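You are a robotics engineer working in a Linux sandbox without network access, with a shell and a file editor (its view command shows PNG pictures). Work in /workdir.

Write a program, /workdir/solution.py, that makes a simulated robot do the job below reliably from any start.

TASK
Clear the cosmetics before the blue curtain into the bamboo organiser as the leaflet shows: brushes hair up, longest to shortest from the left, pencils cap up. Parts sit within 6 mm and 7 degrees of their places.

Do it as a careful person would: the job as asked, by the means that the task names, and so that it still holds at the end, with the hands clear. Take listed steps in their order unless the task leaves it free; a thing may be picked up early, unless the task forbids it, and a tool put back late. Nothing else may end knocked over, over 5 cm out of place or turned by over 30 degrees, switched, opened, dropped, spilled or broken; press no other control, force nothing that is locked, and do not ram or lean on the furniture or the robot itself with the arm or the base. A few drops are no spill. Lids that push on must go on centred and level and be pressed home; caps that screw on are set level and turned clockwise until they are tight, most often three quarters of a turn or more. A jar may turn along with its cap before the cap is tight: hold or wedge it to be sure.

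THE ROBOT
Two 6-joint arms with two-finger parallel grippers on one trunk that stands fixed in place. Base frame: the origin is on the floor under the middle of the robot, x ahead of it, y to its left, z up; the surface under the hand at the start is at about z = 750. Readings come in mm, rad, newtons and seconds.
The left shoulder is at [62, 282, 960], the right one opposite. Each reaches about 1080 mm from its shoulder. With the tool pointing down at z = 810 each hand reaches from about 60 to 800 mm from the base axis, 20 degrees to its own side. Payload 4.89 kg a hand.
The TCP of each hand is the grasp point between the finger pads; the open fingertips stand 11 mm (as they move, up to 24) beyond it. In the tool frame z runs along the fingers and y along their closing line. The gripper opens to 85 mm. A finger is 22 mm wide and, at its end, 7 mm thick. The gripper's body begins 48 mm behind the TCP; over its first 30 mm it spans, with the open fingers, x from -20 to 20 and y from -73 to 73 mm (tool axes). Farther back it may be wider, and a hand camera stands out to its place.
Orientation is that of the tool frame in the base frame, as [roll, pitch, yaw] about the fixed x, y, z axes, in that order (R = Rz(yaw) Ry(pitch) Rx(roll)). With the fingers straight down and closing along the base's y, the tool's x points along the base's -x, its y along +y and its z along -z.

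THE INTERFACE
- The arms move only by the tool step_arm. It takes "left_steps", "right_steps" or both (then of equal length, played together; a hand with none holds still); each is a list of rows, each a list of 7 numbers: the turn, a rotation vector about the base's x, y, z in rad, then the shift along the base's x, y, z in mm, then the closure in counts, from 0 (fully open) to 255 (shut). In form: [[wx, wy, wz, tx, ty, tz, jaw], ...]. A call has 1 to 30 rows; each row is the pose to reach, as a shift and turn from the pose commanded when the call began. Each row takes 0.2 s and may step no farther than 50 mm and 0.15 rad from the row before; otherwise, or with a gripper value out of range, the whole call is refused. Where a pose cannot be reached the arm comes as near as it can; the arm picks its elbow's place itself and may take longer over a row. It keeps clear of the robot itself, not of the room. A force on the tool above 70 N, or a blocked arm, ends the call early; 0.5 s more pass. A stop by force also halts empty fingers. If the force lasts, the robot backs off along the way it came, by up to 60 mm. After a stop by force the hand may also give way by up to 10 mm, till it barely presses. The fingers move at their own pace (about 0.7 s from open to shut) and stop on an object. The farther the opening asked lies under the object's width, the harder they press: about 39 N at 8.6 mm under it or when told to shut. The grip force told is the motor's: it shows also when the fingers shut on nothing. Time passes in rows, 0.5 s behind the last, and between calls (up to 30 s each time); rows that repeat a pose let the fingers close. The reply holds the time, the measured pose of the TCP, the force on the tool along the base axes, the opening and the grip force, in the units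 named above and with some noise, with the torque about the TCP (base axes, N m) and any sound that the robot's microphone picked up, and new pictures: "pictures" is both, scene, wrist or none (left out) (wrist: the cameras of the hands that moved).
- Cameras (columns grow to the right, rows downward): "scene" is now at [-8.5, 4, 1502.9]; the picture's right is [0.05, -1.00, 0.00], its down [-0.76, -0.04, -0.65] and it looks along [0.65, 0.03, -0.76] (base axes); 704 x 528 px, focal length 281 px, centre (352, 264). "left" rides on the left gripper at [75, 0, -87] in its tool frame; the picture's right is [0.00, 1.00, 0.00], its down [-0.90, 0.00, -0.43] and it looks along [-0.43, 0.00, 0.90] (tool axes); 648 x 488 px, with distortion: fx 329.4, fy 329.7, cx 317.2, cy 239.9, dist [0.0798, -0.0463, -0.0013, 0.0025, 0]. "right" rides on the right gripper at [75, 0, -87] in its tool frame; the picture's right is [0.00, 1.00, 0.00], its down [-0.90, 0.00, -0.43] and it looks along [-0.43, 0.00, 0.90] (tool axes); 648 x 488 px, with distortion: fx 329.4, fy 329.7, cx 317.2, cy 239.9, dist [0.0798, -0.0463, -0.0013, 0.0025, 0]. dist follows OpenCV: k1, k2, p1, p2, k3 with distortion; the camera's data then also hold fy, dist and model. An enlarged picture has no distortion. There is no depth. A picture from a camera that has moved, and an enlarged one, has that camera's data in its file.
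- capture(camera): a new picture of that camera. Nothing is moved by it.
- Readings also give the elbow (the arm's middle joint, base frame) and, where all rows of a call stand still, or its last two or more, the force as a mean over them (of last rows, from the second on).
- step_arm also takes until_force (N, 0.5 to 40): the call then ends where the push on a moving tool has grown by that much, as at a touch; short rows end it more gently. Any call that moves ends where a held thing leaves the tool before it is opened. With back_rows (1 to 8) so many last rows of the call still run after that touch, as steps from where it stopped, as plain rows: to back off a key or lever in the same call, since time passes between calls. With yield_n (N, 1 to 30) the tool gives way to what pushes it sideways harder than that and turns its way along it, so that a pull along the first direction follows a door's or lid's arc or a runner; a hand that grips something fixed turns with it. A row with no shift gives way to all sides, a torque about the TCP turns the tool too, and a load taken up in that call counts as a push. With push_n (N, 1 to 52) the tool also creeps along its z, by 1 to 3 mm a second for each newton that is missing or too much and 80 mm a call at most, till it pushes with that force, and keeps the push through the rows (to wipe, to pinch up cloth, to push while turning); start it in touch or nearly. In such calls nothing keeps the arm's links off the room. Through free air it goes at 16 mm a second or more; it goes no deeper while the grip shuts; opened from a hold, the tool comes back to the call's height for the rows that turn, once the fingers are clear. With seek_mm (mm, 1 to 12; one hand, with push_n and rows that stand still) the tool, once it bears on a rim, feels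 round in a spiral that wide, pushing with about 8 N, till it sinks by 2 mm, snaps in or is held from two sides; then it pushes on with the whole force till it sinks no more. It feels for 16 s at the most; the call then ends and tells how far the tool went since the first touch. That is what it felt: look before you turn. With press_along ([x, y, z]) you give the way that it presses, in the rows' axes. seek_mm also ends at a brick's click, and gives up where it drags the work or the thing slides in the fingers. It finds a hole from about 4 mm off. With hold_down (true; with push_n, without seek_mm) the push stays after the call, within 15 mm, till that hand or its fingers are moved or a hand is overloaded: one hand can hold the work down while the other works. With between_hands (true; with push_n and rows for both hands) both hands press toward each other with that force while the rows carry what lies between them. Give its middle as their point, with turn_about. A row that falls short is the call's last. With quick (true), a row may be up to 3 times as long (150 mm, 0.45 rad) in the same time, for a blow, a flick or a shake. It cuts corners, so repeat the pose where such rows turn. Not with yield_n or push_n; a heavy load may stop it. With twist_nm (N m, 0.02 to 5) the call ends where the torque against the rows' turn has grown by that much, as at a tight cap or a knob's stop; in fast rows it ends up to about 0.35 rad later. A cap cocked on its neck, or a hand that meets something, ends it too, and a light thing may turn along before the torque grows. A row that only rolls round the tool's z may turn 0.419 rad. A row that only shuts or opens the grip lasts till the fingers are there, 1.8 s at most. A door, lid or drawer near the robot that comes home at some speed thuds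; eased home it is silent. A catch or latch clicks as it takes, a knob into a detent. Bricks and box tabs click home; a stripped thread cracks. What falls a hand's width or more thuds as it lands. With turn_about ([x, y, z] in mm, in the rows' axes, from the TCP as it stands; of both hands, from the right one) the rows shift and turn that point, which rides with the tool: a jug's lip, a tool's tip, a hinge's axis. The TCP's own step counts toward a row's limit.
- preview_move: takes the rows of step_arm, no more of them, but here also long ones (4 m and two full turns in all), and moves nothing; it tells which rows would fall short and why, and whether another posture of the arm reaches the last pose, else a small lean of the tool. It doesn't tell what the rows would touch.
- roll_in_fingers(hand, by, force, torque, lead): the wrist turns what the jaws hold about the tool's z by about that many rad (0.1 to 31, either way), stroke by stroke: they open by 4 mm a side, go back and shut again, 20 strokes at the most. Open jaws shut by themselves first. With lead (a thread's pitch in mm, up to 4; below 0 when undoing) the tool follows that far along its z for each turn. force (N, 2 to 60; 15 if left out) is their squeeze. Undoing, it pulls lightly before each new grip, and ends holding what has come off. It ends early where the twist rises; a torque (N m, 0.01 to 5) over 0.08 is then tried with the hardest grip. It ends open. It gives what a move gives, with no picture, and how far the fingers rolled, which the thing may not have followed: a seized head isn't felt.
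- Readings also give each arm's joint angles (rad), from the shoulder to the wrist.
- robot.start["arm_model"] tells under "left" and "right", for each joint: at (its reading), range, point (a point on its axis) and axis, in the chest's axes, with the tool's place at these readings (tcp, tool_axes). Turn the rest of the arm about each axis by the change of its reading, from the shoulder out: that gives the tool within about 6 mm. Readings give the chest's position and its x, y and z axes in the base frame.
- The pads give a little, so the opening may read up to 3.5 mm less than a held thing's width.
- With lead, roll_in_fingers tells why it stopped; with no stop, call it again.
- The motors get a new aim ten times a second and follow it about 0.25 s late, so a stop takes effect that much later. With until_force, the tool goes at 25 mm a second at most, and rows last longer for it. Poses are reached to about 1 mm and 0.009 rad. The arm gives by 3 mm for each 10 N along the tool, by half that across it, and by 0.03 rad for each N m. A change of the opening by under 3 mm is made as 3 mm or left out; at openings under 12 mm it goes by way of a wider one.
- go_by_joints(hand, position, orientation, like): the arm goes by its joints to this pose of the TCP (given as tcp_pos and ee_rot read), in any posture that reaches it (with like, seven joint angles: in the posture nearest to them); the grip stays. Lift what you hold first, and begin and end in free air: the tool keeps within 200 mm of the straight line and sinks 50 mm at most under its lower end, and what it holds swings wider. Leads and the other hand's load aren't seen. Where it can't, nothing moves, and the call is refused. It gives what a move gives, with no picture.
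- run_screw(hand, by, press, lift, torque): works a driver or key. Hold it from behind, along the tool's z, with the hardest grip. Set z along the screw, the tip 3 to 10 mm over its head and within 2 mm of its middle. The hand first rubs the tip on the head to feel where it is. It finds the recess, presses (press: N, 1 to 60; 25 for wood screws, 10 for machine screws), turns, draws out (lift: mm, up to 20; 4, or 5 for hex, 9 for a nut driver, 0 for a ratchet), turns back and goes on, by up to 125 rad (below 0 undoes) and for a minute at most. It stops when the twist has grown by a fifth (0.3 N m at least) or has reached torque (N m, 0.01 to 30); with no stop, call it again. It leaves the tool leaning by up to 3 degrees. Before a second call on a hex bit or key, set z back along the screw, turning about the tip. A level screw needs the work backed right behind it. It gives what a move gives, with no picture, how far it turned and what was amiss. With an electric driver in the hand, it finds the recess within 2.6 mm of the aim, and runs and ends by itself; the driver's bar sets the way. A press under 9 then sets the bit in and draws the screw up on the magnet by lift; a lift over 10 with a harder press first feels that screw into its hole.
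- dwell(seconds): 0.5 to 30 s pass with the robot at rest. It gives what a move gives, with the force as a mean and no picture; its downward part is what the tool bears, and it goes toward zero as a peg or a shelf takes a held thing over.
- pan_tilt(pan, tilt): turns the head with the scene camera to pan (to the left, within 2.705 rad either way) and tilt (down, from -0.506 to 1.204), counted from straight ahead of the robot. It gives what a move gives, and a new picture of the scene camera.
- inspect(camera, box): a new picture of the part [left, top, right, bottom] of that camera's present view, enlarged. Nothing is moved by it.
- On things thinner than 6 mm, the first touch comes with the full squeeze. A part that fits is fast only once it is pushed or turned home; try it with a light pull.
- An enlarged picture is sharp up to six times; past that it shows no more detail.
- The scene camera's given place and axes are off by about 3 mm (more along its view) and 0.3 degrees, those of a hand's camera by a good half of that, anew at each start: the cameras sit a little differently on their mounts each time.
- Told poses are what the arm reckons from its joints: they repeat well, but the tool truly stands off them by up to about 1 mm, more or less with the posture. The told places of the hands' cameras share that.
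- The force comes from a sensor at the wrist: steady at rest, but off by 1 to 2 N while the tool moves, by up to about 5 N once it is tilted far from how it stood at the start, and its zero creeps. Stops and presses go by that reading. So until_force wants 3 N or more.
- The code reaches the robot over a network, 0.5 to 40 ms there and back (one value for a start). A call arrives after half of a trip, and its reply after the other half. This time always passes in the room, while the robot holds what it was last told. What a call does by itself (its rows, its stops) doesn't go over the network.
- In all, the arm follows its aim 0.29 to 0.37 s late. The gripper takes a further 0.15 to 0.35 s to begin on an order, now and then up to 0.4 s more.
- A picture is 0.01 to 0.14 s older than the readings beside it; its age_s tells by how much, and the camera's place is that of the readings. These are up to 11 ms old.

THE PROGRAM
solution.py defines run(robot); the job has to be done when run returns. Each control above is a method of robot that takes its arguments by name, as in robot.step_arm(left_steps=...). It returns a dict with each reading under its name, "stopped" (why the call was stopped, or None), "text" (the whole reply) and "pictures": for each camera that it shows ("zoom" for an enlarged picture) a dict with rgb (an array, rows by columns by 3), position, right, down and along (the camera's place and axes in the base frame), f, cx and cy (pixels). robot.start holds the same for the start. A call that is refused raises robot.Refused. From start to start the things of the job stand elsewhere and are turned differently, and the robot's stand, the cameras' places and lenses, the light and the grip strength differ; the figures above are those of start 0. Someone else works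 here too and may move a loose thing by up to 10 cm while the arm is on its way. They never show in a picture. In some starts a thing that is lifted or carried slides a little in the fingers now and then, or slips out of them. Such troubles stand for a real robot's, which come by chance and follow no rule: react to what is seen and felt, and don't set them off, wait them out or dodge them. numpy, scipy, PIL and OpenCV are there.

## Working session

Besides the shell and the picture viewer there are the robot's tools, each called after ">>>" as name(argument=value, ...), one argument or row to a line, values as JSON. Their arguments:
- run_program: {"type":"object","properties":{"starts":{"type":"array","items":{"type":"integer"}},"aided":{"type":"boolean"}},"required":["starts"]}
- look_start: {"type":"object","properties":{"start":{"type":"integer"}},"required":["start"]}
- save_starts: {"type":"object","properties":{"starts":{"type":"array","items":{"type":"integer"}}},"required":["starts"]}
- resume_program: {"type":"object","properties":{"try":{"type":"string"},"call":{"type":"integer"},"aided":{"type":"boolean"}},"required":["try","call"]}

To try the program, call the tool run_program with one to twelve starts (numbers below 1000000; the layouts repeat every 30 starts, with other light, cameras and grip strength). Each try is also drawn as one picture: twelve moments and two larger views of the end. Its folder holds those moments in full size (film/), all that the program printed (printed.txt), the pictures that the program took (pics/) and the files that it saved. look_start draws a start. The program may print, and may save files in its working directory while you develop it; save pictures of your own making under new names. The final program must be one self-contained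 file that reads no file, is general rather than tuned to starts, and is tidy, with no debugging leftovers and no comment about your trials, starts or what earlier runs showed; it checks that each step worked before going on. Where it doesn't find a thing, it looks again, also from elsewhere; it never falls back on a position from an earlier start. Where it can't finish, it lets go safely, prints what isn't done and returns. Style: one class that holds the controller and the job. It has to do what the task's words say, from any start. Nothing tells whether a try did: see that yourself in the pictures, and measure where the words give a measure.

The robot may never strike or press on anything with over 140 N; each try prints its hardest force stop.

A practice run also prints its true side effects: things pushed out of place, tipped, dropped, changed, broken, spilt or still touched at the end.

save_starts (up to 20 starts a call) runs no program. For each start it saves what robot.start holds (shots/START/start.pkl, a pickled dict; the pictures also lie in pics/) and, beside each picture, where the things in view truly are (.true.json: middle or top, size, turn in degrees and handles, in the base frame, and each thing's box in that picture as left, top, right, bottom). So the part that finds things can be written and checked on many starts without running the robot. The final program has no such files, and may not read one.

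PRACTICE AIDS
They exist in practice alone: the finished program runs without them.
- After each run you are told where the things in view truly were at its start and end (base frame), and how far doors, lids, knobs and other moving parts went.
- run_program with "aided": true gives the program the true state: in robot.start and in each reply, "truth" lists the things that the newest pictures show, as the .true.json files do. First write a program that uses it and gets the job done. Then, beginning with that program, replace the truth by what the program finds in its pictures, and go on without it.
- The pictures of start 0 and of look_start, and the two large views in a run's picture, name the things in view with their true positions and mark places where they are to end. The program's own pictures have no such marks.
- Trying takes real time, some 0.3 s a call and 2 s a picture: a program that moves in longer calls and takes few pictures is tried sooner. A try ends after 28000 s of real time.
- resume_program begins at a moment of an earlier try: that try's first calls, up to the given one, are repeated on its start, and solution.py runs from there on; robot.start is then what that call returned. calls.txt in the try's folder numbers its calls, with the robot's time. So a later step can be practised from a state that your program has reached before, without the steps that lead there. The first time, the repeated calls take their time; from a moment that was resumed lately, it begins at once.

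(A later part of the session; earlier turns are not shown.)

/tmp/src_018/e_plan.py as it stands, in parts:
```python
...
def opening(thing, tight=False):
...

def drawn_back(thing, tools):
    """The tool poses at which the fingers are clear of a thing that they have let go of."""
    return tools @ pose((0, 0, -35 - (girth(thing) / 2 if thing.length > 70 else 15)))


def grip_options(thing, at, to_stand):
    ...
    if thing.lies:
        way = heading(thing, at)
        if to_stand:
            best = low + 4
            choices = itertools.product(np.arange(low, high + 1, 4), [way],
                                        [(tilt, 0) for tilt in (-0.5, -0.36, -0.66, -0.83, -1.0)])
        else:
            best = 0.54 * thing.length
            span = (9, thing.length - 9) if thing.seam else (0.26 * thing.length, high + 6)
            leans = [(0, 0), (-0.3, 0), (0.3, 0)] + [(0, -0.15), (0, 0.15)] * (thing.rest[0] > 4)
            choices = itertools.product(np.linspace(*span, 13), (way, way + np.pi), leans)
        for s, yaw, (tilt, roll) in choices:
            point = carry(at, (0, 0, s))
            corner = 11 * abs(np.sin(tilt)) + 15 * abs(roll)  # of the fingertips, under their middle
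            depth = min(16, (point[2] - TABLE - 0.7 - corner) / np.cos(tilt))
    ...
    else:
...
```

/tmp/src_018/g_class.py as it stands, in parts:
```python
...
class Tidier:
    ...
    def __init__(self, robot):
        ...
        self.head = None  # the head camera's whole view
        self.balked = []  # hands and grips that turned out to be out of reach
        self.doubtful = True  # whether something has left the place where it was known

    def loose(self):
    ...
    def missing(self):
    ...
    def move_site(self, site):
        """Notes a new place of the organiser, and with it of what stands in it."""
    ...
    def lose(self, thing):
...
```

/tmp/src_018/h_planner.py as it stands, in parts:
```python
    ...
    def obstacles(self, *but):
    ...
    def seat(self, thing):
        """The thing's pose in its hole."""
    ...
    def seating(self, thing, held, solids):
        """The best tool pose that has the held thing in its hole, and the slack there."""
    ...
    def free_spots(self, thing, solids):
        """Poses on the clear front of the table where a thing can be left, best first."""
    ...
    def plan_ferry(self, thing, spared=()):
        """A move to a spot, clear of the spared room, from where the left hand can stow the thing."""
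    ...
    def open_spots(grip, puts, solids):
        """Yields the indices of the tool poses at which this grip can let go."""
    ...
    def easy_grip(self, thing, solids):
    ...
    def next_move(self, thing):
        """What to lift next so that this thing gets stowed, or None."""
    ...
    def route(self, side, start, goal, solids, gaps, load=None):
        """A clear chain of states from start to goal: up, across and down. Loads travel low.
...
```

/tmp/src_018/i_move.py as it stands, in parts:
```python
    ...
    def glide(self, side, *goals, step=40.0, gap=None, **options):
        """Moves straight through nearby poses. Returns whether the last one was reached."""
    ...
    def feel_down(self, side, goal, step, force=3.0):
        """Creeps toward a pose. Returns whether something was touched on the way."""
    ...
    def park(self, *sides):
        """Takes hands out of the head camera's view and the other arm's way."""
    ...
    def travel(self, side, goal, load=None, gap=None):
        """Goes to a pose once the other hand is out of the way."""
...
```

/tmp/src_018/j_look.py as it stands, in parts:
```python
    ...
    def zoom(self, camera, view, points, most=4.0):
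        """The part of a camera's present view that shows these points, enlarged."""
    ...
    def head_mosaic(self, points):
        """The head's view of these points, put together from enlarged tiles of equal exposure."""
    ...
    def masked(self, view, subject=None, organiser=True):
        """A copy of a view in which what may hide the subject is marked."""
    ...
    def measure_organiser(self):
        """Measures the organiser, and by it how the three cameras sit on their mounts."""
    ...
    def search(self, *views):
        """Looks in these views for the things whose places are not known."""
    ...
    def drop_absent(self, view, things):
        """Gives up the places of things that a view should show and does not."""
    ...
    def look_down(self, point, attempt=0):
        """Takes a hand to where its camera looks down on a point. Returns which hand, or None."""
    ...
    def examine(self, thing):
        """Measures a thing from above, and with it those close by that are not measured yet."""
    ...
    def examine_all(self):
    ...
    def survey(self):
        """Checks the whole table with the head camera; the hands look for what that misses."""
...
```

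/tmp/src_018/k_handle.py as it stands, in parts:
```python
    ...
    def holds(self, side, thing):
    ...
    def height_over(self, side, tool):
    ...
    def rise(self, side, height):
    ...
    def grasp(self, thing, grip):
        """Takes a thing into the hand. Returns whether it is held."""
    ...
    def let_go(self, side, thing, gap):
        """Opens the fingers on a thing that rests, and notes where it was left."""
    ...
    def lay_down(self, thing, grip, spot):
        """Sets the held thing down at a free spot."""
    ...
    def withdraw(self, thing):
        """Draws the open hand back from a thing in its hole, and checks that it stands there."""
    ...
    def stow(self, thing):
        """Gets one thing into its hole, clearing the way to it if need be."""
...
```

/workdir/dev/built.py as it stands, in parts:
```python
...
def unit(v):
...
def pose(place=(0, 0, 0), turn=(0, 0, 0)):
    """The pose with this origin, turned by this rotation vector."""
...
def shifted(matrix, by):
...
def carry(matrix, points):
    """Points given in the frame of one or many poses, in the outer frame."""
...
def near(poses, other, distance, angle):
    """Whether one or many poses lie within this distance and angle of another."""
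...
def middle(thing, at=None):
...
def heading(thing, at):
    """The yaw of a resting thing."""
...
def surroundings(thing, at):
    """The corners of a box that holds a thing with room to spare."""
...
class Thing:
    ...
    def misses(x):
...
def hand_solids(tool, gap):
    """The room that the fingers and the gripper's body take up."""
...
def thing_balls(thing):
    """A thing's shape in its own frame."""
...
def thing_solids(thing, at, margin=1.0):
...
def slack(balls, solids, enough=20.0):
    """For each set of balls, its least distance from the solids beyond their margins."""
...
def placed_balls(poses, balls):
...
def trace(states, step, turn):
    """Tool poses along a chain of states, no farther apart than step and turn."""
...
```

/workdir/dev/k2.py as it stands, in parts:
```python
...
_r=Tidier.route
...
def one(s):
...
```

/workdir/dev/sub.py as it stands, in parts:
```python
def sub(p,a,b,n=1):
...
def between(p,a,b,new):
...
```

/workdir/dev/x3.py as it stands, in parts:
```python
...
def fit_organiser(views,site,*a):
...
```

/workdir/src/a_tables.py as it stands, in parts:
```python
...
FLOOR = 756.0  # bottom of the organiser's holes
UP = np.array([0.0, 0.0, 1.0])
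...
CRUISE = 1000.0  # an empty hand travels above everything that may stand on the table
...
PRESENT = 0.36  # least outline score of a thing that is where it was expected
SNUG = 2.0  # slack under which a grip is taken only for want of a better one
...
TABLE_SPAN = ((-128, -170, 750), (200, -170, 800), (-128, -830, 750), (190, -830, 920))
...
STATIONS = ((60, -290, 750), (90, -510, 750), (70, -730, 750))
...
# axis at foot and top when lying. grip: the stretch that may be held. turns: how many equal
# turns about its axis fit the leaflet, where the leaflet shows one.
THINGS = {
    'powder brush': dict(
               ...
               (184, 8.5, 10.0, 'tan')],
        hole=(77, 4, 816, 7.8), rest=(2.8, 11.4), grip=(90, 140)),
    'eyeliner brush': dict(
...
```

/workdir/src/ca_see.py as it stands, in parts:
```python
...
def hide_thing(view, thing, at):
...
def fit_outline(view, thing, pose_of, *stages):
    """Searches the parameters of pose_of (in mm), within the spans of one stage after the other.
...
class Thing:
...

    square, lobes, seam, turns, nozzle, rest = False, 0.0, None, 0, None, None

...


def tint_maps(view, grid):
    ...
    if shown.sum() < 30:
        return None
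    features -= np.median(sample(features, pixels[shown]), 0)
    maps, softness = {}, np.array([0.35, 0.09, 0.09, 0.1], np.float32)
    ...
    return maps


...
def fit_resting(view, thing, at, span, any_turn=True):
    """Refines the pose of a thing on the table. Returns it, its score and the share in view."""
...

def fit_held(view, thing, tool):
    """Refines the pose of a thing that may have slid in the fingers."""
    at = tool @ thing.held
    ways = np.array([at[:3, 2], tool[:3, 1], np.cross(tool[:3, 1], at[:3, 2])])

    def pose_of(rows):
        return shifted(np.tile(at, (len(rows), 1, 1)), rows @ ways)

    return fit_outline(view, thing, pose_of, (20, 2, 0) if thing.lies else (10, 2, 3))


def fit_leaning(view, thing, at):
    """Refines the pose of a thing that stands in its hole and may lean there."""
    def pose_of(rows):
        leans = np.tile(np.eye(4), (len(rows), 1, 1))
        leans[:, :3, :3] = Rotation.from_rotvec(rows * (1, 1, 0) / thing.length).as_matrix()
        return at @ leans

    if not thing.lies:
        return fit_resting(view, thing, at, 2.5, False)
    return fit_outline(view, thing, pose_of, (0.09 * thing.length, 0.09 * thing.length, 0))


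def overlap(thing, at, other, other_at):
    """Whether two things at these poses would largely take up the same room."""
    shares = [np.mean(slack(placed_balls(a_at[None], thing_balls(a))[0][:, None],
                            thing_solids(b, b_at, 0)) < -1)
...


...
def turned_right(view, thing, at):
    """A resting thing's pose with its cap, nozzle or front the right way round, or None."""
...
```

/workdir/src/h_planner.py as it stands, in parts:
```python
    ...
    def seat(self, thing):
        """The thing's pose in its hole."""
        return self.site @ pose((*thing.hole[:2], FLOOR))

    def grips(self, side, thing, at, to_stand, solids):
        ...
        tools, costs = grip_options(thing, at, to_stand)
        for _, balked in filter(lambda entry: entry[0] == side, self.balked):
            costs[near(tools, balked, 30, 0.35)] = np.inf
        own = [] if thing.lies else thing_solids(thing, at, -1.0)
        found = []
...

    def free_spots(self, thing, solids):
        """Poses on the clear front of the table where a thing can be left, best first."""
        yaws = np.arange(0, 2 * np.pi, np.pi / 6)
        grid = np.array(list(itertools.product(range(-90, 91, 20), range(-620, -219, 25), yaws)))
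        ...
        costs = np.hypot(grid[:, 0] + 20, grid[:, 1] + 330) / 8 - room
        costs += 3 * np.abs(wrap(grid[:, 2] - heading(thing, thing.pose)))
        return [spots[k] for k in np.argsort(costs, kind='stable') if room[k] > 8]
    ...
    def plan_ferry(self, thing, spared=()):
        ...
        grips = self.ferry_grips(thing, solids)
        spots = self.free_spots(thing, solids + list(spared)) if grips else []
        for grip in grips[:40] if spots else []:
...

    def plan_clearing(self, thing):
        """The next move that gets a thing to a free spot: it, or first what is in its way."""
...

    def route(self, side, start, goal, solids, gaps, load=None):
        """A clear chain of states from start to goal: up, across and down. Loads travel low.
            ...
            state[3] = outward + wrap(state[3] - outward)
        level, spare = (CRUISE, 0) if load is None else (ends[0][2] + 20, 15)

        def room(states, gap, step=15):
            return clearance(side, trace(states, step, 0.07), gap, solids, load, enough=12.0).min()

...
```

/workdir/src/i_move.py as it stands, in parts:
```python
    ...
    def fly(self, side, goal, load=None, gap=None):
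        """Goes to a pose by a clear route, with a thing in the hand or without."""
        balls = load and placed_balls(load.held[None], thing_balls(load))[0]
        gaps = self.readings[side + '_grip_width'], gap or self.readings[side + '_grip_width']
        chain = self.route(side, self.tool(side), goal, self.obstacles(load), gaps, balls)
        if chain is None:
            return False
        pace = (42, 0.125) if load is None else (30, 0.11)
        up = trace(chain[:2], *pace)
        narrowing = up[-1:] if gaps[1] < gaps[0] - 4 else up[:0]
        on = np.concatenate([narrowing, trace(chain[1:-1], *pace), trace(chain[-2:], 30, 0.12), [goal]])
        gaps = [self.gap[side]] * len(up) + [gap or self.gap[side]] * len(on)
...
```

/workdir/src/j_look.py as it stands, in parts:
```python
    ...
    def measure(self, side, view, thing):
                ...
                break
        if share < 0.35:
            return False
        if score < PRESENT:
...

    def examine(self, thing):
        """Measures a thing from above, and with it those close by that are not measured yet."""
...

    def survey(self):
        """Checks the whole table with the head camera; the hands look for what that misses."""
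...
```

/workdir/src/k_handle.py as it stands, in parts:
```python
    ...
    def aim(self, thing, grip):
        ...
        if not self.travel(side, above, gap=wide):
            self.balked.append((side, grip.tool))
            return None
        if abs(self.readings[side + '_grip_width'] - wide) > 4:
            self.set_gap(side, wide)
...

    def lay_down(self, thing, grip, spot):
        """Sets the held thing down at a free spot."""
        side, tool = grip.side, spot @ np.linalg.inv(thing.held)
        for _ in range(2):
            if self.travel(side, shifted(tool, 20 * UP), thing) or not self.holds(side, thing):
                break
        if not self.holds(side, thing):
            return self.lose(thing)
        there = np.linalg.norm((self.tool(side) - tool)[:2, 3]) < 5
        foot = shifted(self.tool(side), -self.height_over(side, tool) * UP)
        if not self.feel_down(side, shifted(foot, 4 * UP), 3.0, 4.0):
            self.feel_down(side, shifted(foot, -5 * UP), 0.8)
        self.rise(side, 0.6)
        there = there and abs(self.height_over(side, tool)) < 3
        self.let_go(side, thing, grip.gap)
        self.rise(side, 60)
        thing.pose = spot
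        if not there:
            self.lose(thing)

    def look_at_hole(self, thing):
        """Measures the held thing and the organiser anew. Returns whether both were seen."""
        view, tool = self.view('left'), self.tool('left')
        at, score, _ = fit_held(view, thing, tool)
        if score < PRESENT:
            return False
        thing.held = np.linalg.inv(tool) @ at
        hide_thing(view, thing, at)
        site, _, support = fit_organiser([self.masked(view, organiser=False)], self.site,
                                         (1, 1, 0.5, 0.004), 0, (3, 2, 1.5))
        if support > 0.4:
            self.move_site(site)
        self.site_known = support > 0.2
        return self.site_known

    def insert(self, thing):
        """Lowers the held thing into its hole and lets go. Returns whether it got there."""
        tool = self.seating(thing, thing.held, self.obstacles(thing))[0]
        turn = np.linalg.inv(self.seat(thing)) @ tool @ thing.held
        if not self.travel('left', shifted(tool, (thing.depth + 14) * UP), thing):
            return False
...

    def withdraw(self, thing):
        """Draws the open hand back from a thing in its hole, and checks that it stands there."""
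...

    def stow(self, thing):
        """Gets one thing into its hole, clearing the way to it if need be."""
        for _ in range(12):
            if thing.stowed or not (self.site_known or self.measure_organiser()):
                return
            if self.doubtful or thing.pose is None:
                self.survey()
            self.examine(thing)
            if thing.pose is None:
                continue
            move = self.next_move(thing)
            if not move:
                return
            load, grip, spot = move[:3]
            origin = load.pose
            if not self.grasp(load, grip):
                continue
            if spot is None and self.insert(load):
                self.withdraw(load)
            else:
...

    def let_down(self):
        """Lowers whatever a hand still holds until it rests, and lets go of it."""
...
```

```bash
cd /workdir && cat dev/x3.py dev/sub.py dev/build.sh dev/k2.py dev/seq.py dev/ctx.sh dev/q1.py dev/lib.py dev/rec.py
```

```text
# ================= debugging harness
import pickle, time, traceback
np.set_printoptions(suppress=True, precision=1, linewidth=170)
class Spy:
    def __init__(s, robot): s.r=robot; s.n=0; s.start=robot.start; s.Refused=robot.Refused; s.truth=robot.start.get('truth'); s.t=0
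    def __getattr__(s, k):
        f=getattr(s.r,k)
        def g(**a):
            out=f(**a); s.n+=1; s.t=out.get('t',s.t)
            if out.get('truth') is not None and out.get('pictures'): s.truth=out['truth']
            if out.get('stopped') or 'sound' in out.get('text','').lower() or 'heard' in out.get('text','').lower():
                side='left' if 'left_steps' in a else 'right'
                snd=[l for l in out.get('text','').split('\n') if 'sound' in l.lower() or 'heard' in l.lower()]
                log('   stop', str(out.get('stopped'))[:70], snd, np.array(out.get(side+'_contact_force',0)), out.get(side+'_grip_width'))
            odd=[k for k in out if 'reach' in k or 'short' in k]
            if odd or 'reach' in out.get('text','') or 'short' in out.get('text',''): log('   REACH',[(k,out[k]) for k in odd],[l[:160] for l in out.get('text','').split('\n') if 'reach' in l or 'short' in l])
            return out
        return g
KEEP=None
LOG=open('log.txt','w'); REC=[]; G={}; NOTE=[]
def log(*a): print(f"{G['spy'].n:4d} {G['spy'].t:6.1f}",*a,file=LOG,flush=True)
def state(j): return dict(site=j.site,home=j.home,mount={k:v.copy() for k,v in j.mount.items()},things={t.name:(t.pose,t.held,t.stowed,t.measured) for t in j.things},
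    readings={k:v for k,v in j.readings.items() if k not in('pictures','text','arm_model','truth')},truth=G['spy'].truth,n=G['spy'].n)
def true_of(t):
    T=G['spy'].truth
    T=T.get('things') if isinstance(T,dict) else T
    for x in T or []:
        if x['name']==t.name: return x
def vs_truth(t,at):
    x=true_of(t)
    return '' if not x else f"true-est {np.array(x['centre'])-middle(t,at)} tilt {x['tilt']} yaw {x['yaw']}"
def watch(name):
    f=globals()[name]
    def g(view,thing,*a):
        out=f(view,thing,*a)
        if not G.get('quiet'):
            start=a[0]@thing.held if name=='fit_held' else a[0]
            d=(np.linalg.inv(start)@out[0]); d=carry(d,(0,0,thing.length/2))-(0,0,thing.length/2)
            REC.append(dict(kind=name,pic=view.pic,name=thing.name,args=a,out=out,held=thing.held))
            if name!='fit_resting' or a[1]!=3 or out[1]<.45 and out[2]>.6: log('  ',name,thing.name,a[1:] ,'d',d,f'score {out[1]:.2f} share {out[2]:.2f}',vs_truth(thing,out[0]))
        return out
    globals()[name]=g
for _n in ('fit_resting','fit_held','fit_leaning'): watch(_n)
_fo=fit_organiser
def fit_organiser(views,site,*a):
    out=_fo(views,site,*a); log('   organiser',(out[0]-site)[:3,3],f'yaw {1e3*(out[0][1,0]-site[1,0]):.1f} sup {out[2]:.2f}',out[0][:3,3]); return out
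for _n in ('cap_evidence','nozzle_turn'):
    def _w(f,n):
        def g(view,thing,at):
            o=f(view,thing,at); log('  ',n,thing.name,o and round(float(o),3)); REC.append(dict(kind=n,pic=view.pic,name=thing.name,args=(at,),out=o)); return o
        return g
    globals()[_n]=_w(globals()[_n],_n)
class Debug(Tidier):
    def prepared(s,camera,picture):
        v=super().prepared(camera,picture); v.pic=G['spy'].n; REC.append(dict(kind='pic',camera=camera,**state(s))); return v
    def search(s,*v):
        G['quiet']=True; m=s.missing(); super().search(*v); G['quiet']=False
        log('search',len(v),'found',[t.name for t in m if t.pose is not None] if len(m)<16 else '..','missing',[t.name for t in s.missing()])
    def lose(s,t):
        log('LOSE',t.name); NOTE.append(f'lose {t.name}@{G["spy"].n}'); super().lose(t)
    def route(s,side,a,b,*r):
        o=super().route(side,a,b,*r)
        if o is None: log('NOROUTE',side,to_state(a),to_state(b)); NOTE.append(f'noroute@{G["spy"].n}'); REC.append(dict(kind='noroute',side=side,a=a,b=b,**state(s)))
        return o
    def is_at(s,side,goal):
        o=super().is_at(side,goal); e=np.linalg.norm((goal-s.tool(side))[:3,3])
        if not o and e<60: log('   not at',side,(s.tool(side)-goal)[:3,3],to_state(goal)*[1,1,1,57,57,57])
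        return o
    def next_move(s,t):
        t0=time.process_time(); REC.append(dict(kind='plan',name=t.name,**state(s))); m=super().next_move(t)
        log('PLAN',t.name,'->',m and (m[0].name,m[1].side,'room %.1f gap %.0f'%(m[1].room,m[1].gap),to_state(m[1].tool)*[1,1,1,57,57,57],None if m[2] is None else middle(m[0],m[2])),'%.1fs'%(time.process_time()-t0))
        if not m: NOTE.append('noplan '+t.name)
        return m
    def feel_down(s,side,goal,*a):
        o=super().feel_down(side,goal,*a); log('   feel',a,o,'left to go',(s.tool(side)-goal)[:3,3],'F',np.array(s.readings[side+'_contact_force'])); return o
def _wrap(n):
    def g(s,*a):
        o=getattr(Tidier,n)(s,*a); nm=a[0].name if a and isinstance(a[0],Thing) else ''
        log(n.upper(),nm,o,'w',s.readings['left_grip_width'],s.readings['right_grip_width'])
        if o is False: NOTE.append(f'{n} {nm} failed@{G["spy"].n}')
        return o
    setattr(Debug,n,g)
for _n in ('grasp','insert','lay_down','withdraw','survey','measure_organiser','check_holes'): _wrap(_n)
def _lah(s,t):
    o=Tidier.look_at_hole(s,t)
    if o and t.lies and t.parts[0][1]<3 and G['spy'].truth is not None:
        s.zoom('scene',s.head,surroundings(t,s.tool('left')@t.held),6.0); REC.append(dict(kind='headzoom',pic=G['spy'].n,name=t.name))
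    return o
Debug.look_at_hole=_lah
def _lg(s,side,t,gap):
    Tidier.let_go(s,side,t,gap); d=np.linalg.inv(s.seat(t))@t.pose
    if s.in_hole(t): log('   RELEASE',t.name,'foot',d[:3,3],'lean',np.degrees(d[:2,2])); REC.append(dict(kind='release',name=t.name,pose=t.pose,site=s.site,tool=s.tool(side),n=G['spy'].n))
Debug.let_go=_lg
def run(robot):
    G['spy']=Spy(robot); j=Debug(G['spy'])
    try: j.work()
    except Exception: traceback.print_exc(); log(traceback.format_exc())
    REC.append(dict(kind='end',**state(j))); pickle.dump(REC,open('rec.pkl','wb')); print(f"t {G['spy'].t:.0f} calls {G['spy'].n}",'; '.join(NOTE[:25]))
def sub(p,a,b,n=1):
    p='/workdir/src/'+p if '/' not in p else p
    s=open(p).read(); assert a in s,(p,a); open(p,'w').write(s.replace(a,b,n))
def between(p,a,b,new):
    p='/workdir/src/'+p if '/' not in p else p
    s=open(p).read(); i=s.index(a); k=s.index(b,i+1) if b else len(s); open(p,'w').write(s[:i]+new+s[k:])
#!/bin/bash
# build.sh [extra files]: solution.py = src parts + extras
cd /workdir; cat src/*.py "$@" > solution.py; python3 -m py_compile solution.py
from lib import *
import time
import pickle
FAILS=[]
_r=Tidier.route
def route(s,side,a,b,sol,load=None,gap=None):
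    g=s.readings[side+'_grip_width']
    o=_r(s,side,a,b,sol,(g,gap or g),load); FAILS.append((o is None,side,a,b,sol,load,gap or g)); return o
Tidier.route=route
def setup(s):
    T,o=true_things(s)
    class R: start={'left_grip_width':85.,'right_grip_width':85.}
    j=Tidier(R); j.home=pose(o); j.site=pose(o)
    for t in j.things:
        t.pose=T[t.name].pose if t.name in T else resting_pose(t,o[0]+88,o[1]-274,np.radians(-21))
    return j,o
def simulate(j,o,V=False):
    log=[]; t0=time.time(); worst=0; n=0
    home={h:tool_pose(PARKED[h],0) for h in SIDES}; cur=dict(home)
    for t in j.things:
        for k in range(9):
            t1=time.time(); m=j.next_move(t); worst=max(worst,time.time()-t1)
            if not m: log.append(f'!!{t.name}'); t.pose=j.seat(t); t.stowed=True; break
            th,g,spot=m[:3]; held=np.linalg.inv(g.tool)@th.pose; sol=j.obstacles(th); load=placed_balls(held[None],thing_balls(th))[0]
            tag=''; oth=OTHER[g.side]; n+=1
            if cur[oth] is not home[oth]:
                if j.route(oth,cur[oth],home[oth],j.obstacles()) is None: tag+='(NOPARK)'
                cur[oth]=home[oth]
            ab=shifted(g.tool,look_height(th)*UP)
            if j.route(g.side,cur[g.side],ab,j.obstacles(),gap=85 if clearance(g.side,ab,85,j.obstacles())[0]>3 else g.gap) is None: tag+='(NOWAY)'
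            j.readings[g.side+'_grip_width']=girth(th)
            if spot is None:
                end,room=j.seating(th,held,sol); goal=shifted(end,(th.depth+14)*UP)
            else: end=spot@np.linalg.inv(held); goal=shifted(end,20*UP)
            r=j.route(g.side,g.tool,goal,sol,load)
            if r is None: tag+='(NOCARRY)'
            nm=''.join(w[:4] for w in th.name.split()[:2]); j.readings[g.side+'_grip_width']=opening(th,True)
            cur[g.side]=shifted(end,60*UP) if spot is not None else end@pose((0,0,-35-(girth(th)/2 if th.length>70 else 15)))
            if spot is None:
                if V or tag or g.room<2: log.append(f'{nm}:{g.room:.0f}{tag}'+(f'[{to_state(g.tool)[3]:.1f},{to_state(g.tool)[4]:.1f}>{to_state(end)[3]:.1f} z{r[1][2] if r else 0:.0f}]' if V else ''))
                th.pose=end@held; th.stowed=True; break
            if V or tag or g.room<2 or th is not t: log.append(f'{"*" if th is not t else ""}{nm}~{g.side[0]}{g.room:.0f}{tag}'+(f'{(middle(th,spot)-o)[:2].round()}' if V else ''))
            th.pose=spot
        else: log.append('LOOP'); t.pose=j.seat(t); t.stowed=True
    return f'{time.time()-t0:.0f}s/{worst:.0f} n{n} '+' '.join(log)
def one(s):
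    j,o=setup(s); FAILS.clear(); r=f'{s} {o[:2]} '+simulate(j,o,len(sys.argv)>1); pickle.dump((o,FAILS),open(f'/workdir/dev/routes/{s}.pkl','wb')); return r
if __name__=='__main__':
    from multiprocessing import Pool
    for r in Pool(2).imap(one,[int(a) for a in sys.argv[1:]] or range(30)): print(r,flush=True)
import sys,re,glob
AB={'powder brush':'pow','eyeliner brush':'eyl','eyebrow brush':'ebb','blush brush':'blu','lip brush':'lpb','eyeshadow brush':'shd','lip balm':'lbm','eyeliner pen':'pen','eyebrow pencil':'pcl','lip liner':'lin','toner bottle':'ton','lotion pump bottle':'lot','face cream jar':'crm','cleansing balm jar':'blm','face powder jar':'pwj','foundation bottle':'fnd'}
for d in sorted(glob.glob(sys.argv[1]),key=lambda d:int(d.split('start')[1])):
    out=[]
    for l in open(d+'/log.txt'):
        for k,v in AB.items(): l=l.replace(k,v)
        w=l.split()
        if len(w)<3 or not w[0].isdigit(): continue
        if w[2]=='PLAN':
            if len(sys.argv)>2 and w[3]==sys.argv[2]: break
            if w[5]=='None': out.append(f'{w[3]}:NOPLAN')
            else:
                m=re.search(r"\('(\w+)', '(\w)",l); ferry='None)' not in l
                out.append(f"{w[0]}:{w[3]}"+(f"<{m[1]}/{m[2]}" if ferry else ''))
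        elif w[2] in('GRASP','INSERT') and w[4]=='False': out.append('!'+w[2][0])
        elif w[2] in('LOSE',): out.append('LOSE-'+w[3])
        elif w[2] in('SURVEY','NOROUTE','MEASURE_ORGANISER','CHECK_HOLES'): out.append(w[2][:4].lower())
        elif 'left the' in l: out.append('SLIP')
        elif 'heard' in l: out.append(re.search(r'heard: ([a-z ]+)',l)[1].upper())
    print(d.split('start')[1],' '.join(out))
#!/bin/bash
# ctx.sh RUN from to
d=$1; [ -d /workdir/runs/$d ] || d=018_start$1
echo "== $1 $2-$3"; awk -v a=$2 -v b=$3 '$1>=a && $1<=b' /workdir/runs/$d/log.txt | grep -v "stop stopped in row [0-9]* ([a-z]* hand): the force" | grep -v "(7, False)" | sed -E 's/^ *([0-9]+) +[0-9.]+ +/\1 /' | cut -c1-${4:-170}
from rec import *
R=Run(sys.argv[1]); o=np.array(truth(int(R.dir.split('start')[1]))['bamboo organiser']['centre'][:2])
for name,spec in THINGS.items():
    last=None; out=[]
    for n,r in R.pics.items():
        x=R.true(n,name)
        if x and r['things'][name][2]:
            k=(tuple(np.round(x['centre'][:2]-o-spec['hole'][:2],1).tolist()),x['centre'][2],x['tilt'],x['yaw'])
            if k!=last: out.append(f'{n}:{k}'); last=k
    if out: print(name,*out)
import glob, json, os, sys
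import numpy as np, cv2
sys.path+=['/workdir','/workdir/dev']
_src=''.join(open(f).read() for f in sorted(glob.glob('/workdir/src/*.py')))
open('/workdir/dev/built.py','w').write(_src)
from built import *
from pv import load, truth, OFF, gam
from mont import mont
np.set_printoptions(suppress=True,linewidth=170,precision=2)
def true_things(s):
    T=truth(s); out={}
    for n in THINGS:
        t=Thing(n)
        if n not in T: continue
        c=T[n]['centre']; t.pose=resting_pose(t,c[0],c[1],np.radians(T[n]['yaw']+OFF.get(n,90))); out[n]=t
    return out,np.array(T['bamboo organiser']['centre'][:2]+[0.])
def draw(im,view,t,at=None,col=(0,255,255),k=1):
    at=t.pose if at is None else at
    P,V=outline(t,carry(np.linalg.inv(at),view.eye))
    for u,v in project(view,carry(at,P)):
        if abs(u)<5000 and abs(v)<5000: cv2.circle(im,(int((u+.5)*k),int((v+.5)*k)),0,col,-1)
CAM=np.eye(4); CAM[:3,:3]=np.column_stack([[0,1,0],unit(np.array([-.9,0,-.43])),unit(np.array([-.43,0,.9]))]); CAM[:3,3]=(75,0,-87)
def tool_of(p):
    M=np.eye(4); M[:3,:3]=np.column_stack([p['right'],p['down'],p['along']]); M[:3,3]=p['position']; return M@np.linalg.inv(CAM)
def shots(run):
    """[(camera, plain or None, [zooms])] in order"""
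    out=[]
    for f in sorted(glob.glob(run+'/pics/*.png'))[3:]:
        k=f.split('_')[-1][:-4]
        if k=='zoom' and json.load(open(f[:-3]+'json'))['position'][2]>1400:
            if out[-1][0]!='scene': out.append(('scene',None,[]))
        if k=='zoom': out[-1][2].append(f)
        else: out.append((k,f,[]))
    return out
def hview(f,mount=np.zeros(6),gap=85):
    p=load(f); v=remounted(make_view(p),mount)
    if p['position'][2]<1400: hide_hand(v,tool_of(p),gap)
    return v
from lib import *
import pickle
class Run:
    def __init__(s,run):
        s.dir=run if '/' in run else glob.glob(f'/workdir/runs/{run}*')[0]; s.rec=pickle.load(open(s.dir+'/rec.pkl','rb'))
        s.pics={r['n']:r for r in s.rec if r['kind']=='pic'}
        calls=[int(l.split()[0]) for l in open(s.dir+'/calls.txt') if l.split()[0].isdigit() and l.split()[3] in ('capture','inspect','pan_tilt')]
        s.files=dict(zip(calls,sorted(glob.glob(s.dir+'/pics/*.png'),key=lambda f:int(os.path.basename(f).split('_')[0]))[3:]))
    def file(s,n): return s.files[n]
    def job(s,r):
        r=s.pics[r] if not isinstance(r,dict) else r
        class R: start=r['readings']
        j=Tidier(R); j.site,j.home,j.mount=r['site'],r['home'],r['mount']
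        for t in j.things: t.pose,t.held,t.stowed,t.measured=r['things'][t.name]
        j.by={t.name:t for t in j.things}; return j
    def view(s,n):
        j=s.job(n); return j,j.prepared(s.pics[n]['camera'],load(s.file(n)))
    def im(s,n,g=.65,k=1):
        im=gam(load(s.file(n))['rgb'],g)[:,:,::-1].copy()
        return im if k==1 else cv2.resize(im,None,fx=k,fy=k,interpolation=cv2.INTER_CUBIC)
    def fits(s,n): return [r for r in s.rec if r.get('pic')==n and r['kind'].startswith('fit')]
    def show(s,n,k=1,only=None):
        j,v=s.view(n); im=s.im(n,k=k)
        for r in s.fits(n):
            if only and r['name']!=only or r['kind']=='fit_resting' and r['args'][1]==3 and not only: continue
            draw(im,v,j.by[r['name']],r['out'][0],(0,255,255),k)
        cv2.putText(im,str(n),(4,16),0,.55,(255,255,255)); return im
    def true(s,n,name):
        T=s.pics[n]['truth']; T=T.get('things') if isinstance(T,dict) else T
        return next((x for x in T or [] if x['name']==name),None)
if __name__=='__main__':
    R=Run(sys.argv[1]); ns=[int(a) for a in sys.argv[2:]]; mont([R.show(n) for n in ns],'/workdir/pics/a.png',min(3,len(ns)))
```

View /workdir/start0/pics/000_scene.png

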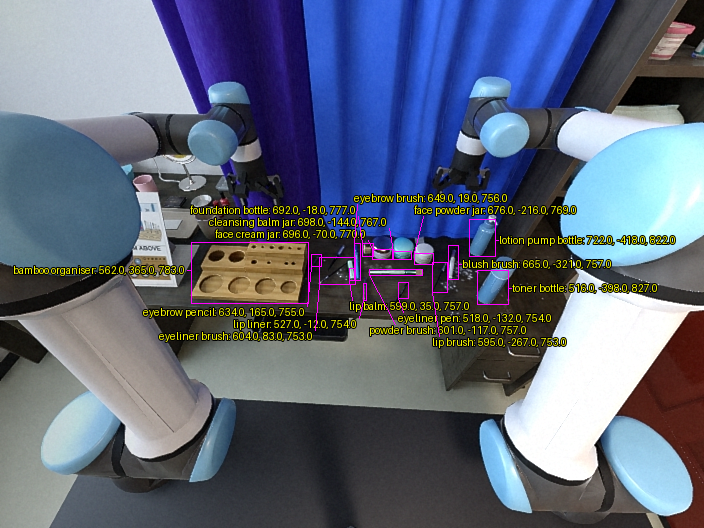

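```bash
cd /workdir && cp -r src /tmp/src_018b && cat > /tmp/e1.py <<'EOF'
import sys; sys.path.append('/workdir/dev')
from sub import *
# --- tables
sub('a_tables.py',"""turns about its axis fit the leaflet, where the leaflet shows one.
""","""turns about its axis fit the leaflet, where the leaflet shows one. slant: shift and turn from
# upright in which a thing that is slack in its hole is left, so that it leans least.
""")
sub('a_tables.py',"""hole=(77, 4, 816, 7.8), rest=(2.8, 11.4), grip=(90, 140)),""",
"""hole=(77, 4, 816, 7.8), rest=(2.8, 11.4), grip=(90, 140),
        slant=((1.4, 0.6, 0), (-0.011, 0.026, 0))),""")
sub('ca_see.py',"square, lobes, seam, turns, nozzle, rest = False, 0.0, None, 0, None, None",
"square, lobes, seam, turns, nozzle, rest, slant = False, 0.0, None, 0, None, None, ()")
sub('h_planner.py',"return self.site @ pose((*thing.hole[:2], FLOOR))","return self.site @ pose((*thing.hole[:2], FLOOR)) @ pose(*thing.slant)")
# --- fits
between('ca_see.py','def fit_held','def overlap','''def fit_held(view, thing, tool):
    """Refines the pose of a held thing, which the closing fingers may have pushed sideways."""
    at = tool @ thing.held
    ways = np.array([tool[:3, 1], np.cross(tool[:3, 1], at[:3, 2])])

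    def pose_of(rows):
        return shifted(np.tile(at, (len(rows), 1, 1)), rows @ ways)

    return fit_outline(view, thing, pose_of, (2, 0 if thing.lies else 3))


def fit_leaning(view, thing, at):
    """Refines the pose of a thing in its hole; a stick may lean to either side of the view."""
    toward = unit((view.eye - at[:3, 3]) * (1, 1, 0))

    def pose_of(rows):
        leans = np.tile(at, (len(rows), 1, 1))
        leans[:, :3, :3] = Rotation.from_rotvec(rows * toward / thing.length).as_matrix() @ at[:3, :3]
        return leans

    if thing.lies:
        return fit_outline(view, thing, pose_of, (0.09 * thing.length,))
    return fit_resting(view, thing, at, 2.5, False)


''')
# --- grips
sub('e_plan.py',"""            span = (9, thing.length - 9) if thing.seam else (0.26 * thing.length, high + 6)
            leans = [(0, 0), (-0.3, 0), (0.3, 0)] + [(0, -0.15), (0, 0.15)] * (thing.rest[0] > 4)
""","""            span = (6, thing.length - 6) if thing.seam else (0.26 * thing.length, high + 6)
            leans = [(tilt, 0) for tilt in (0, -0.15, 0.15, -0.3, 0.3)]
            if thing.rest[0] > 4:
                leans += itertools.product((0, -0.15, 0.15), (-0.12, 0.12))
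""")
sub('h_planner.py',"""        for _, balked in filter(lambda entry: entry[0] == side, self.balked):
            costs[near(tools, balked, 30, 0.35)] = np.inf
""","""        failures = sum(near(tools, tool, 30, 0.35) for tool in self.failed[side])
        costs += np.where(failures < 2, 2.0 * failures, np.inf)
""")
sub('g_class.py',"self.balked = []  # hands and grips that turned out to be out of reach","self.failed = {'left': [], 'right': []}  # tool poses of grips that did not work")
between('h_planner.py','    def free_spots','        yaws = np.arange(0, 2','''    def free_spots(self, thing, at, solids):
        """Poses on the clear front of the table for a thing taken up at a pose, best first."""
''')
sub('h_planner.py',"heading(thing, thing.pose)))","heading(thing, at)))")
sub('h_planner.py',"self.free_spots(thing, solids + list(spared))","self.free_spots(thing, thing.pose, solids + list(spared))")
between('h_planner.py','    def plan_clearing','    def next_move','''    def blockers(self, thing):
        """Yields the least groups of neighbours that keep the hand off a thing, each with a grip."""
        shape = placed_balls(thing.pose[None], thing_balls(thing))
        others = sorted((other for other in self.loose() if other is not thing),
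                        key=lambda other: slack(shape, thing_solids(other, other.pose), 150.0)[0])
        enough = []
        for count in range(1, 5):
            for group in itertools.combinations(others[:5], count):
                if not any(smaller <= set(group) for smaller in enough):
                    grip = self.easy_grip(thing, self.obstacles(thing, *group))
                    if grip:
                        enough.append(set(group))
                        yield group, grip

    def plan_clearing(self, thing, spared=(), depth=2):
        """The next move that gets a thing to a free spot: it, or first what is in its way."""
        if depth and not self.easy_grip(thing, self.obstacles(thing)):
            for group, grip in self.blockers(thing):
                room = [*spared, *hand_solids(grip.tool, grip.gap)]
                for deeper, other in itertools.product(range(depth), group):
                    aside = self.plan_clearing(other, room, deeper)
                    if aside and aside.grip.room >= SNUG:
                        return aside
        return self.plan_ferry(thing, spared)

''')
# --- routes
sub('h_planner.py',"def route(self, side, start, goal, solids, gaps, load=None):","def route(self, side, start, goal, gaps, load=None):")
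sub('h_planner.py',"""        level, spare = (CRUISE, 0) if load is None else (ends[0][2] + 20, 15)
""","""        level, spare = (ends[0][2] + carry_height(load), 15) if load else (CRUISE, 0)
        solids, balls = self.obstacles(load), load and placed_balls(load.held[None], thing_balls(load))[0]
""")
sub('h_planner.py',"gap, solids, load, enough=12.0)","gap, solids, balls, enough=12.0)")
sub('i_move.py',"""        balls = load and placed_balls(load.held[None], thing_balls(load))[0]
""","")
sub('i_move.py',"goal, self.obstacles(load), gaps, balls)","goal, gaps, load)")
sub('i_move.py',"pace = (42, 0.125) if load is None else (30, 0.11)","pace = (42, 0.125) if load is None else (30, 0.11) if load.lies else (15, 0.08)")
sub('i_move.py',"trace(chain[-2:], 30, 0.12)","trace(chain[-2:], min(pace[0], 30), 0.11)")
sub('e_plan.py',"def drawn_back",'''def carry_height(thing):
    """How high a thing is carried: low, but a jar so that it would fall clear of the fingers."""
    return 20 if thing.lies or thing.length > 100 else 36


def drawn_back''')
# --- measuring
between('j_look.py','        if share < 0.35:\n            return False','    def examine(','''        if share > 0.35 and score < PRESENT:
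            thing.decoys += [] if thing.measured else [middle(thing)]
            self.lose(thing)
        if share < 0.2 or score < PRESENT:
            return False
        close = self.masked(self.zoom(side, view, surroundings(thing, at)), thing)
        at, score, _ = max((fit_resting(close, thing, at, span, False) for span in (1.5, 7)),
                           key=lambda fit: fit[1])
        if score < PRESENT + 0.05:
            return False
        if thing.measured:
            turned = at if np.linalg.norm(middle(thing, at) - middle(thing)) < 8 else None
        else:
            turned = turned_right(close, thing, at)
        thing.measured = turned is not None
        thing.pose = turned if thing.measured else at
        return thing.measured

''')
between('j_look.py','    def survey',None,'''    def survey(self, attempt):
        """Checks the whole table with the head camera; the hands look for what that misses."""
        self.park('right', 'left')
        view = self.head_mosaic(carry(self.home, TABLE_SPAN))
        self.drop_absent(view, self.loose())
        self.search(view)
        self.examine_all()
        if self.missing():
            sides = (self.look_down(carry(self.home, station), 2 * attempt) for station in STATIONS)
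            self.search(*[self.view(side) for side in sides if side])
            self.examine_all()
        self.doubtful = False

    def locate(self, thing):
        """Makes sure of what lies on the table. Returns whether this thing's place is known."""
        for attempt in range(4):
            if self.doubtful or thing.pose is None:
                self.survey(attempt)
            self.examine(thing)
            if thing.pose is not None:
                return True
        return False
''')
# --- handling
sub('k_handle.py',"""            self.balked.append((side, grip.tool))
            return None
""","""            return None
""")
between('k_handle.py','    def lay_down','    def withdraw','''    def lay_down(self, thing, grip, spot):
        """Sets the held thing down at a free spot."""
        side, tool = grip.side, spot @ np.linalg.inv(thing.held)
        for _ in range(2):
            if self.travel(side, shifted(tool, 20 * UP), thing) or not self.holds(side, thing):
                break
        if not self.holds(side, thing):
            return self.lose(thing)
        there = np.linalg.norm((self.tool(side) - tool)[:2, 3]) < 5
        foot = shifted(self.tool(side), -self.height_over(side, tool) * UP)
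        if not self.feel_down(side, shifted(foot, 5 * UP), 2.5, 4.0):
            self.feel_down(side, shifted(foot, -5 * UP), 0.8)
        self.rise(side, 0.6)
        thing.measured = abs(self.height_over(side, tool)) < 3
        self.let_go(side, thing, grip.gap)
        self.rise(side, 60)
        thing.pose = spot
        if not there:
            self.lose(thing)

    def put_aside(self, thing, grip):
        """Sets the held thing down where there is room to take it up afresh."""
        origin, solids = grip.tool @ thing.held, self.obstacles(thing)
        spots = np.array(self.free_spots(thing, origin, solids) + [origin])
        index = next(self.open_spots(grip, spots @ np.linalg.inv(thing.held), solids), -1)
        self.lay_down(thing, grip, spots[index])

    def look_at_hole(self, thing):
        """Measures the held thing and the organiser anew. Returns whether both were seen."""
        view, tool = self.view('left'), self.tool('left')
        at, score, _ = fit_held(view, thing, tool)
        if score < PRESENT:
            return False
        thing.held = np.linalg.inv(tool) @ at
        hide_thing(view, thing, at)
        site, _, support = fit_organiser([self.masked(view, organiser=False)], self.site,
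                                         (1, 1, 0, 0.004), 0, (3, 2, 1.5))
        if support > 0.4:
            self.move_site(site)
        self.site_known = support > 0.2
        return self.site_known

    def insert(self, thing):
        """Lowers the held thing into its hole and lets go. Returns whether it got there."""
        tool = self.seating(thing, thing.held, self.obstacles(thing))[0]
        turn, rim = np.linalg.inv(self.seat(thing)) @ tool @ thing.held, thing.depth
        if not self.travel('left', shifted(tool, (rim + 18) * UP), thing):
            return False
        for _ in range(2):
            if not (self.holds('left', thing) and self.look_at_hole(thing)):
                return False
            tool = self.seat(thing) @ turn @ np.linalg.inv(thing.held)
            hover = shifted(tool, (rim + 12) * UP)
            self.glide('left', hover, hover, step=6)
            for height, step, force in (rim - 6, 1.2, 4.0), (min(rim - 7, 7), 4.0, 7.0), (-8, 0.8, 3.0):
                if self.feel_down('left', shifted(tool, height * UP), step, force):
                    break
            if self.height_over('left', tool) < 0.55 * rim and self.holds('left', thing):
                self.let_go('left', thing, opening(thing, True))
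                return True
            self.glide('left', shifted(hover, 6 * UP), step=15)
        return False

''')
between('k_handle.py','    def stow','    def let_down','''    def stow(self, thing):
        """Gets one thing into its hole, clearing the way to it if need be."""
        for _ in range(12):
            if thing.stowed or not (self.site_known or self.measure_organiser()):
                return
            move = self.locate(thing) and self.next_move(thing)
            if not move:
                return
            load, grip, spot = move[:3]
            if not self.grasp(load, grip):
                self.failed[grip.side].append(grip.tool)
            elif spot is not None:
                self.lay_down(load, grip, spot)
            elif self.insert(load):
                self.withdraw(load)
            else:
                self.put_aside(load, grip)

''')
sub('k_handle.py',"""            for _ in range(2):
                for thing in self.things:
""","""            for _ in range(2):
                self.failed = {'left': [], 'right': []}
                for thing in self.things:
""")
EOF
python3 /tmp/e1.py && python3 - <<'EOF'
import sys; sys.path.append('/workdir/dev')
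from sub import *
p='/workdir/dev/k2.py'
between(p,'def route(s','Tidier.route=route','''def route(s,side,a,b,load=None,gap=None):
    g=s.readings[side+'_grip_width']
    o=_r(s,side,a,b,(g,gap or g),load); return o
''')
sub(p,"j.route(oth,cur[oth],home[oth],j.obstacles())","j.route(oth,cur[oth],home[oth])")
sub(p,"j.route(g.side,cur[g.side],ab,j.obstacles(),gap","j.route(g.side,cur[g.side],ab,gap")
sub(p,"r=j.route(g.side,g.tool,goal,sol,load)","th.held=held; r=j.route(g.side,g.tool,goal,th); th.held=None")
sub(p,"th.depth+14","th.depth+18")
p='/workdir/dev/x3.py'
between(p,'def _lah','def _lg','')
EOF
export OMP_NUM_THREADS=1 OPENBLAS_NUM_THREADS=1; time python3 dev/k2.py
```

```text
0 [562. 365.] 6s/0 n24 
1 [662. 315.] 8s/1 n26 *lotipump~l8
2 [712. 265.] 8s/0 n29 
3 [651. 418.] 6s/0 n25 
4 [612. 265.] 7s/1 n25 
5 [662. 315.] 7s/1 n26 
6 [712. 415.] 6s/2 n24 
7 [612. 365.] 6s/0 n25 
8 [612. 365.] 5s/0 n22 
9 [662. 465.] 5s/0 n24 
10 [662. 365.] 6s/1 n26 
11 [612. 315.] 7s/1 n27 
12 [562. 365.] 5s/0 n23 
13 [512. 315.] 8s/2 n24 
14 [612. 315.] 6s/0 n25 
15 [563. 417.] 7s/1 n23 
16 [657. 417.] 5s/0 n22 *lotipump~l8
17 [662. 465.] 5s/0 n24 
18 [562. 265.] 8s/0 n27 
19 [712. 365.] 5s/0 n25 
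20 [562. 365.] 6s/0 n22 
21 [662. 365.] 7s/0 n25 *lotipump~r8
22 [562. 315.] 7s/1 n25 
23 [662. 365.] 5s/0 n23 
24 [512. 265.] 8s/1 n25 *facepowd~l8
25 [512. 415.] 6s/1 n24 
26 [712. 315.] 5s/0 n27 
27 [512. 415.] 6s/1 n23 
28 [712. 315.] 7s/0 n27 
29 [612. 315.] 7s/1 n27 
real	1m36.404s
user	3m2.239s
sys	0m6.130s
```

```bash
cd /workdir && ls -lt dev/*.py | head -30 && cat dev/s11.py dev/s10.py | head -80; sed -n 1,40p runs/018_start0/calls.txt
```

```text
-rw-r--r-- 1 agent agent 83721 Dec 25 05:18 dev/built.py
-rw-r--r-- 1 agent agent  5794 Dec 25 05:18 dev/x3.py
-rw-r--r-- 1 agent agent  2916 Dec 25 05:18 dev/k2.py
-rw-r--r-- 1 agent agent   820 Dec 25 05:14 dev/h9.py
-rw-r--r-- 1 agent agent  1152 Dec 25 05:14 dev/h8.py
-rw-r--r-- 1 agent agent  1012 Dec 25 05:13 dev/h7.py
-rw-r--r-- 1 agent agent  1524 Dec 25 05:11 dev/bench.py
-rw-r--r-- 1 agent agent  2111 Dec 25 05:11 dev/tune.py
-rw-r--r-- 1 agent agent   795 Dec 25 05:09 dev/h6.py
-rw-r--r-- 1 agent agent   456 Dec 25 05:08 dev/h5.py
-rw-r--r-- 1 agent agent   716 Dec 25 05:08 dev/h4.py
-rw-r--r-- 1 agent agent  1360 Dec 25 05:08 dev/seq.py
-rw-r--r-- 1 agent agent   529 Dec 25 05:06 dev/h3.py
-rw-r--r-- 1 agent agent   252 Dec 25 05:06 dev/h2.py
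-rw-r--r-- 1 agent agent  1213 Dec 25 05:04 dev/h1.py
-rw-r--r-- 1 agent agent  8515 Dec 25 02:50 dev/e1.py
-rw-r--r-- 1 agent agent   786 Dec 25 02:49 dev/t1.py
-rw-r--r-- 1 agent agent   803 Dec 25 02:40 dev/v1.py
-rw-r--r-- 1 agent agent   542 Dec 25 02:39 dev/k6.py
-rw-r--r-- 1 agent agent  1230 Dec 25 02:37 dev/k5.py
-rw-r--r-- 1 agent agent   442 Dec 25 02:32 dev/k4.py
-rw-r--r-- 1 agent agent   566 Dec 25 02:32 dev/k3.py
-rw-r--r-- 1 agent agent   323 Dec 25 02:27 dev/sub.py
-rw-r--r-- 1 agent agent  2142 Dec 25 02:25 dev/q2.py
-rw-r--r-- 1 agent agent  1330 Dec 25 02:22 dev/x4.py
-rw-r--r-- 1 agent agent   467 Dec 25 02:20 dev/q1.py
-rw-r--r-- 1 agent agent  1909 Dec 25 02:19 dev/rec.py
-rw-r--r-- 1 agent agent   834 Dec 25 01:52 dev/s11.py
-rw-r--r-- 1 agent agent   985 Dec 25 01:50 dev/s10.py
-rw-r--r-- 1 agent agent  1440 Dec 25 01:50 dev/s9.py
from s1 import *
for run in sorted(glob.glob('runs/015_*'))[1:]:
    j,D,T,o,S,sc,sups=calib(run)
    p=stitch(sc[2],load(S[0][1])['rgb']); v=remounted(make_view(p),j.mount['scene'])
    for t in j.things: t.pose=None
    m=j.masked(v); grid=j.table_grid(); maps=tint_maps(m,grid)
    red, green, blue = cv2.split(v.log)
    F = np.dstack([(red + green + blue) / 3, red - green, blue - green]); F-=np.median(sample(F,project(v,grid[::4,::4].reshape(-1,3))),0)
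    t=T['cleansing balm jar']; w=unit((v.eye-t.pose[:3,3])*(1,1,0))
    P=[t.pose[:3,3]+w*r+UP*z for r,z in ((32,6),(32,14),(37,29),(30,44),(0,49),(-25,45))]
    print(run[-2:],*sample(F,project(v,np.array(P))),[(round(q,2),np.linalg.norm(middle(t,at)-middle(t)).round()) for _,at,q in candidates(m,maps,t,grid)][:2],[round(a,2) for a,b in search_table(m,maps,t,grid)][:1])
from s1 import *
import pickle
res=[r for r in pickle.load(open('dev/looks.pkl','rb')) if r['n']=='foundation bottle']
Z=[hview(r['zoom'],r['mount']) for r in res]; V=[hview(r['plain'],r['mount']) for r in res]
for looks in ([(9, 0.1, 0.1, None), (41, 12.4, 12.4, 'tan'), (64, 11.3, 11.3, None)],
  [(10, 0.1, 0.1, None), (40, 12.4, 12.4, 'tan'), (64, 11.3, 11.3, None)],
  [(10, 0.1, 0.1, None), (39.5, 12.4, 12.4, 'tan'),(41,12.4,11.3,'tan'), (64, 11.3, 11.3, None)],
  [(9, 0.1, 0.1, None), (10.5, 11, 12.5, 'tan'), (39.5, 12.5, 12.5, 'tan'), (41, 12.5, 11, 'tan'), (64, 11.3, 11.3, None)]):
    t=Thing('foundation bottle'); t.looks=looks; t.mesh=mesh(t); out=[]
    for r,z,v in zip(res,Z,V):
        a1,s1,_=fit_resting(v,t,shifted(r['true']@spin(.5),np.array([5,-4,0])),8); a2,s2,_=fit_resting(z,t,a1,1.5)
        out.append([(np.arctan2(*(np.linalg.inv(r['true'])@a2)[1::-1,0])+np.pi/4)%(np.pi/2)-np.pi/4,s1,s2,*((a2-r['true'])[:2,3]-r['off'][:2])])
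    print(np.array(out).T)
1 3.7 s step_arm
2 6.9 s step_arm
3 7.9 s pan_tilt
4 8.2 s inspect
5 11.6 s step_arm
6 11.7 s capture
7 11.7 s inspect
8 14.9 s step_arm
9 14.9 s capture
10 15.0 s inspect
11 17.8 s step_arm
12 17.9 s capture
13 17.9 s inspect
14 21.7 s step_arm
15 21.8 s capture
16 21.8 s inspect
17 25.8 s step_arm
18 25.8 s inspect
19 30.8 s step_arm
20 30.8 s capture
21 30.8 s inspect
22 33.2 s step_arm
23 33.2 s capture
24 33.3 s inspect
25 38.4 s step_arm
26 38.4 s capture
27 38.4 s inspect
28 38.4 s inspect
29 38.4 s inspect
30 38.5 s inspect
31 50.8 s step_arm
32 50.8 s capture
33 50.9 s inspect
34 51.0 s inspect
35 51.1 s inspect
36 53.1 s step_arm
37 53.2 s capture
38 53.2 s inspect
39 53.3 s inspect
40 53.4 s inspect
```

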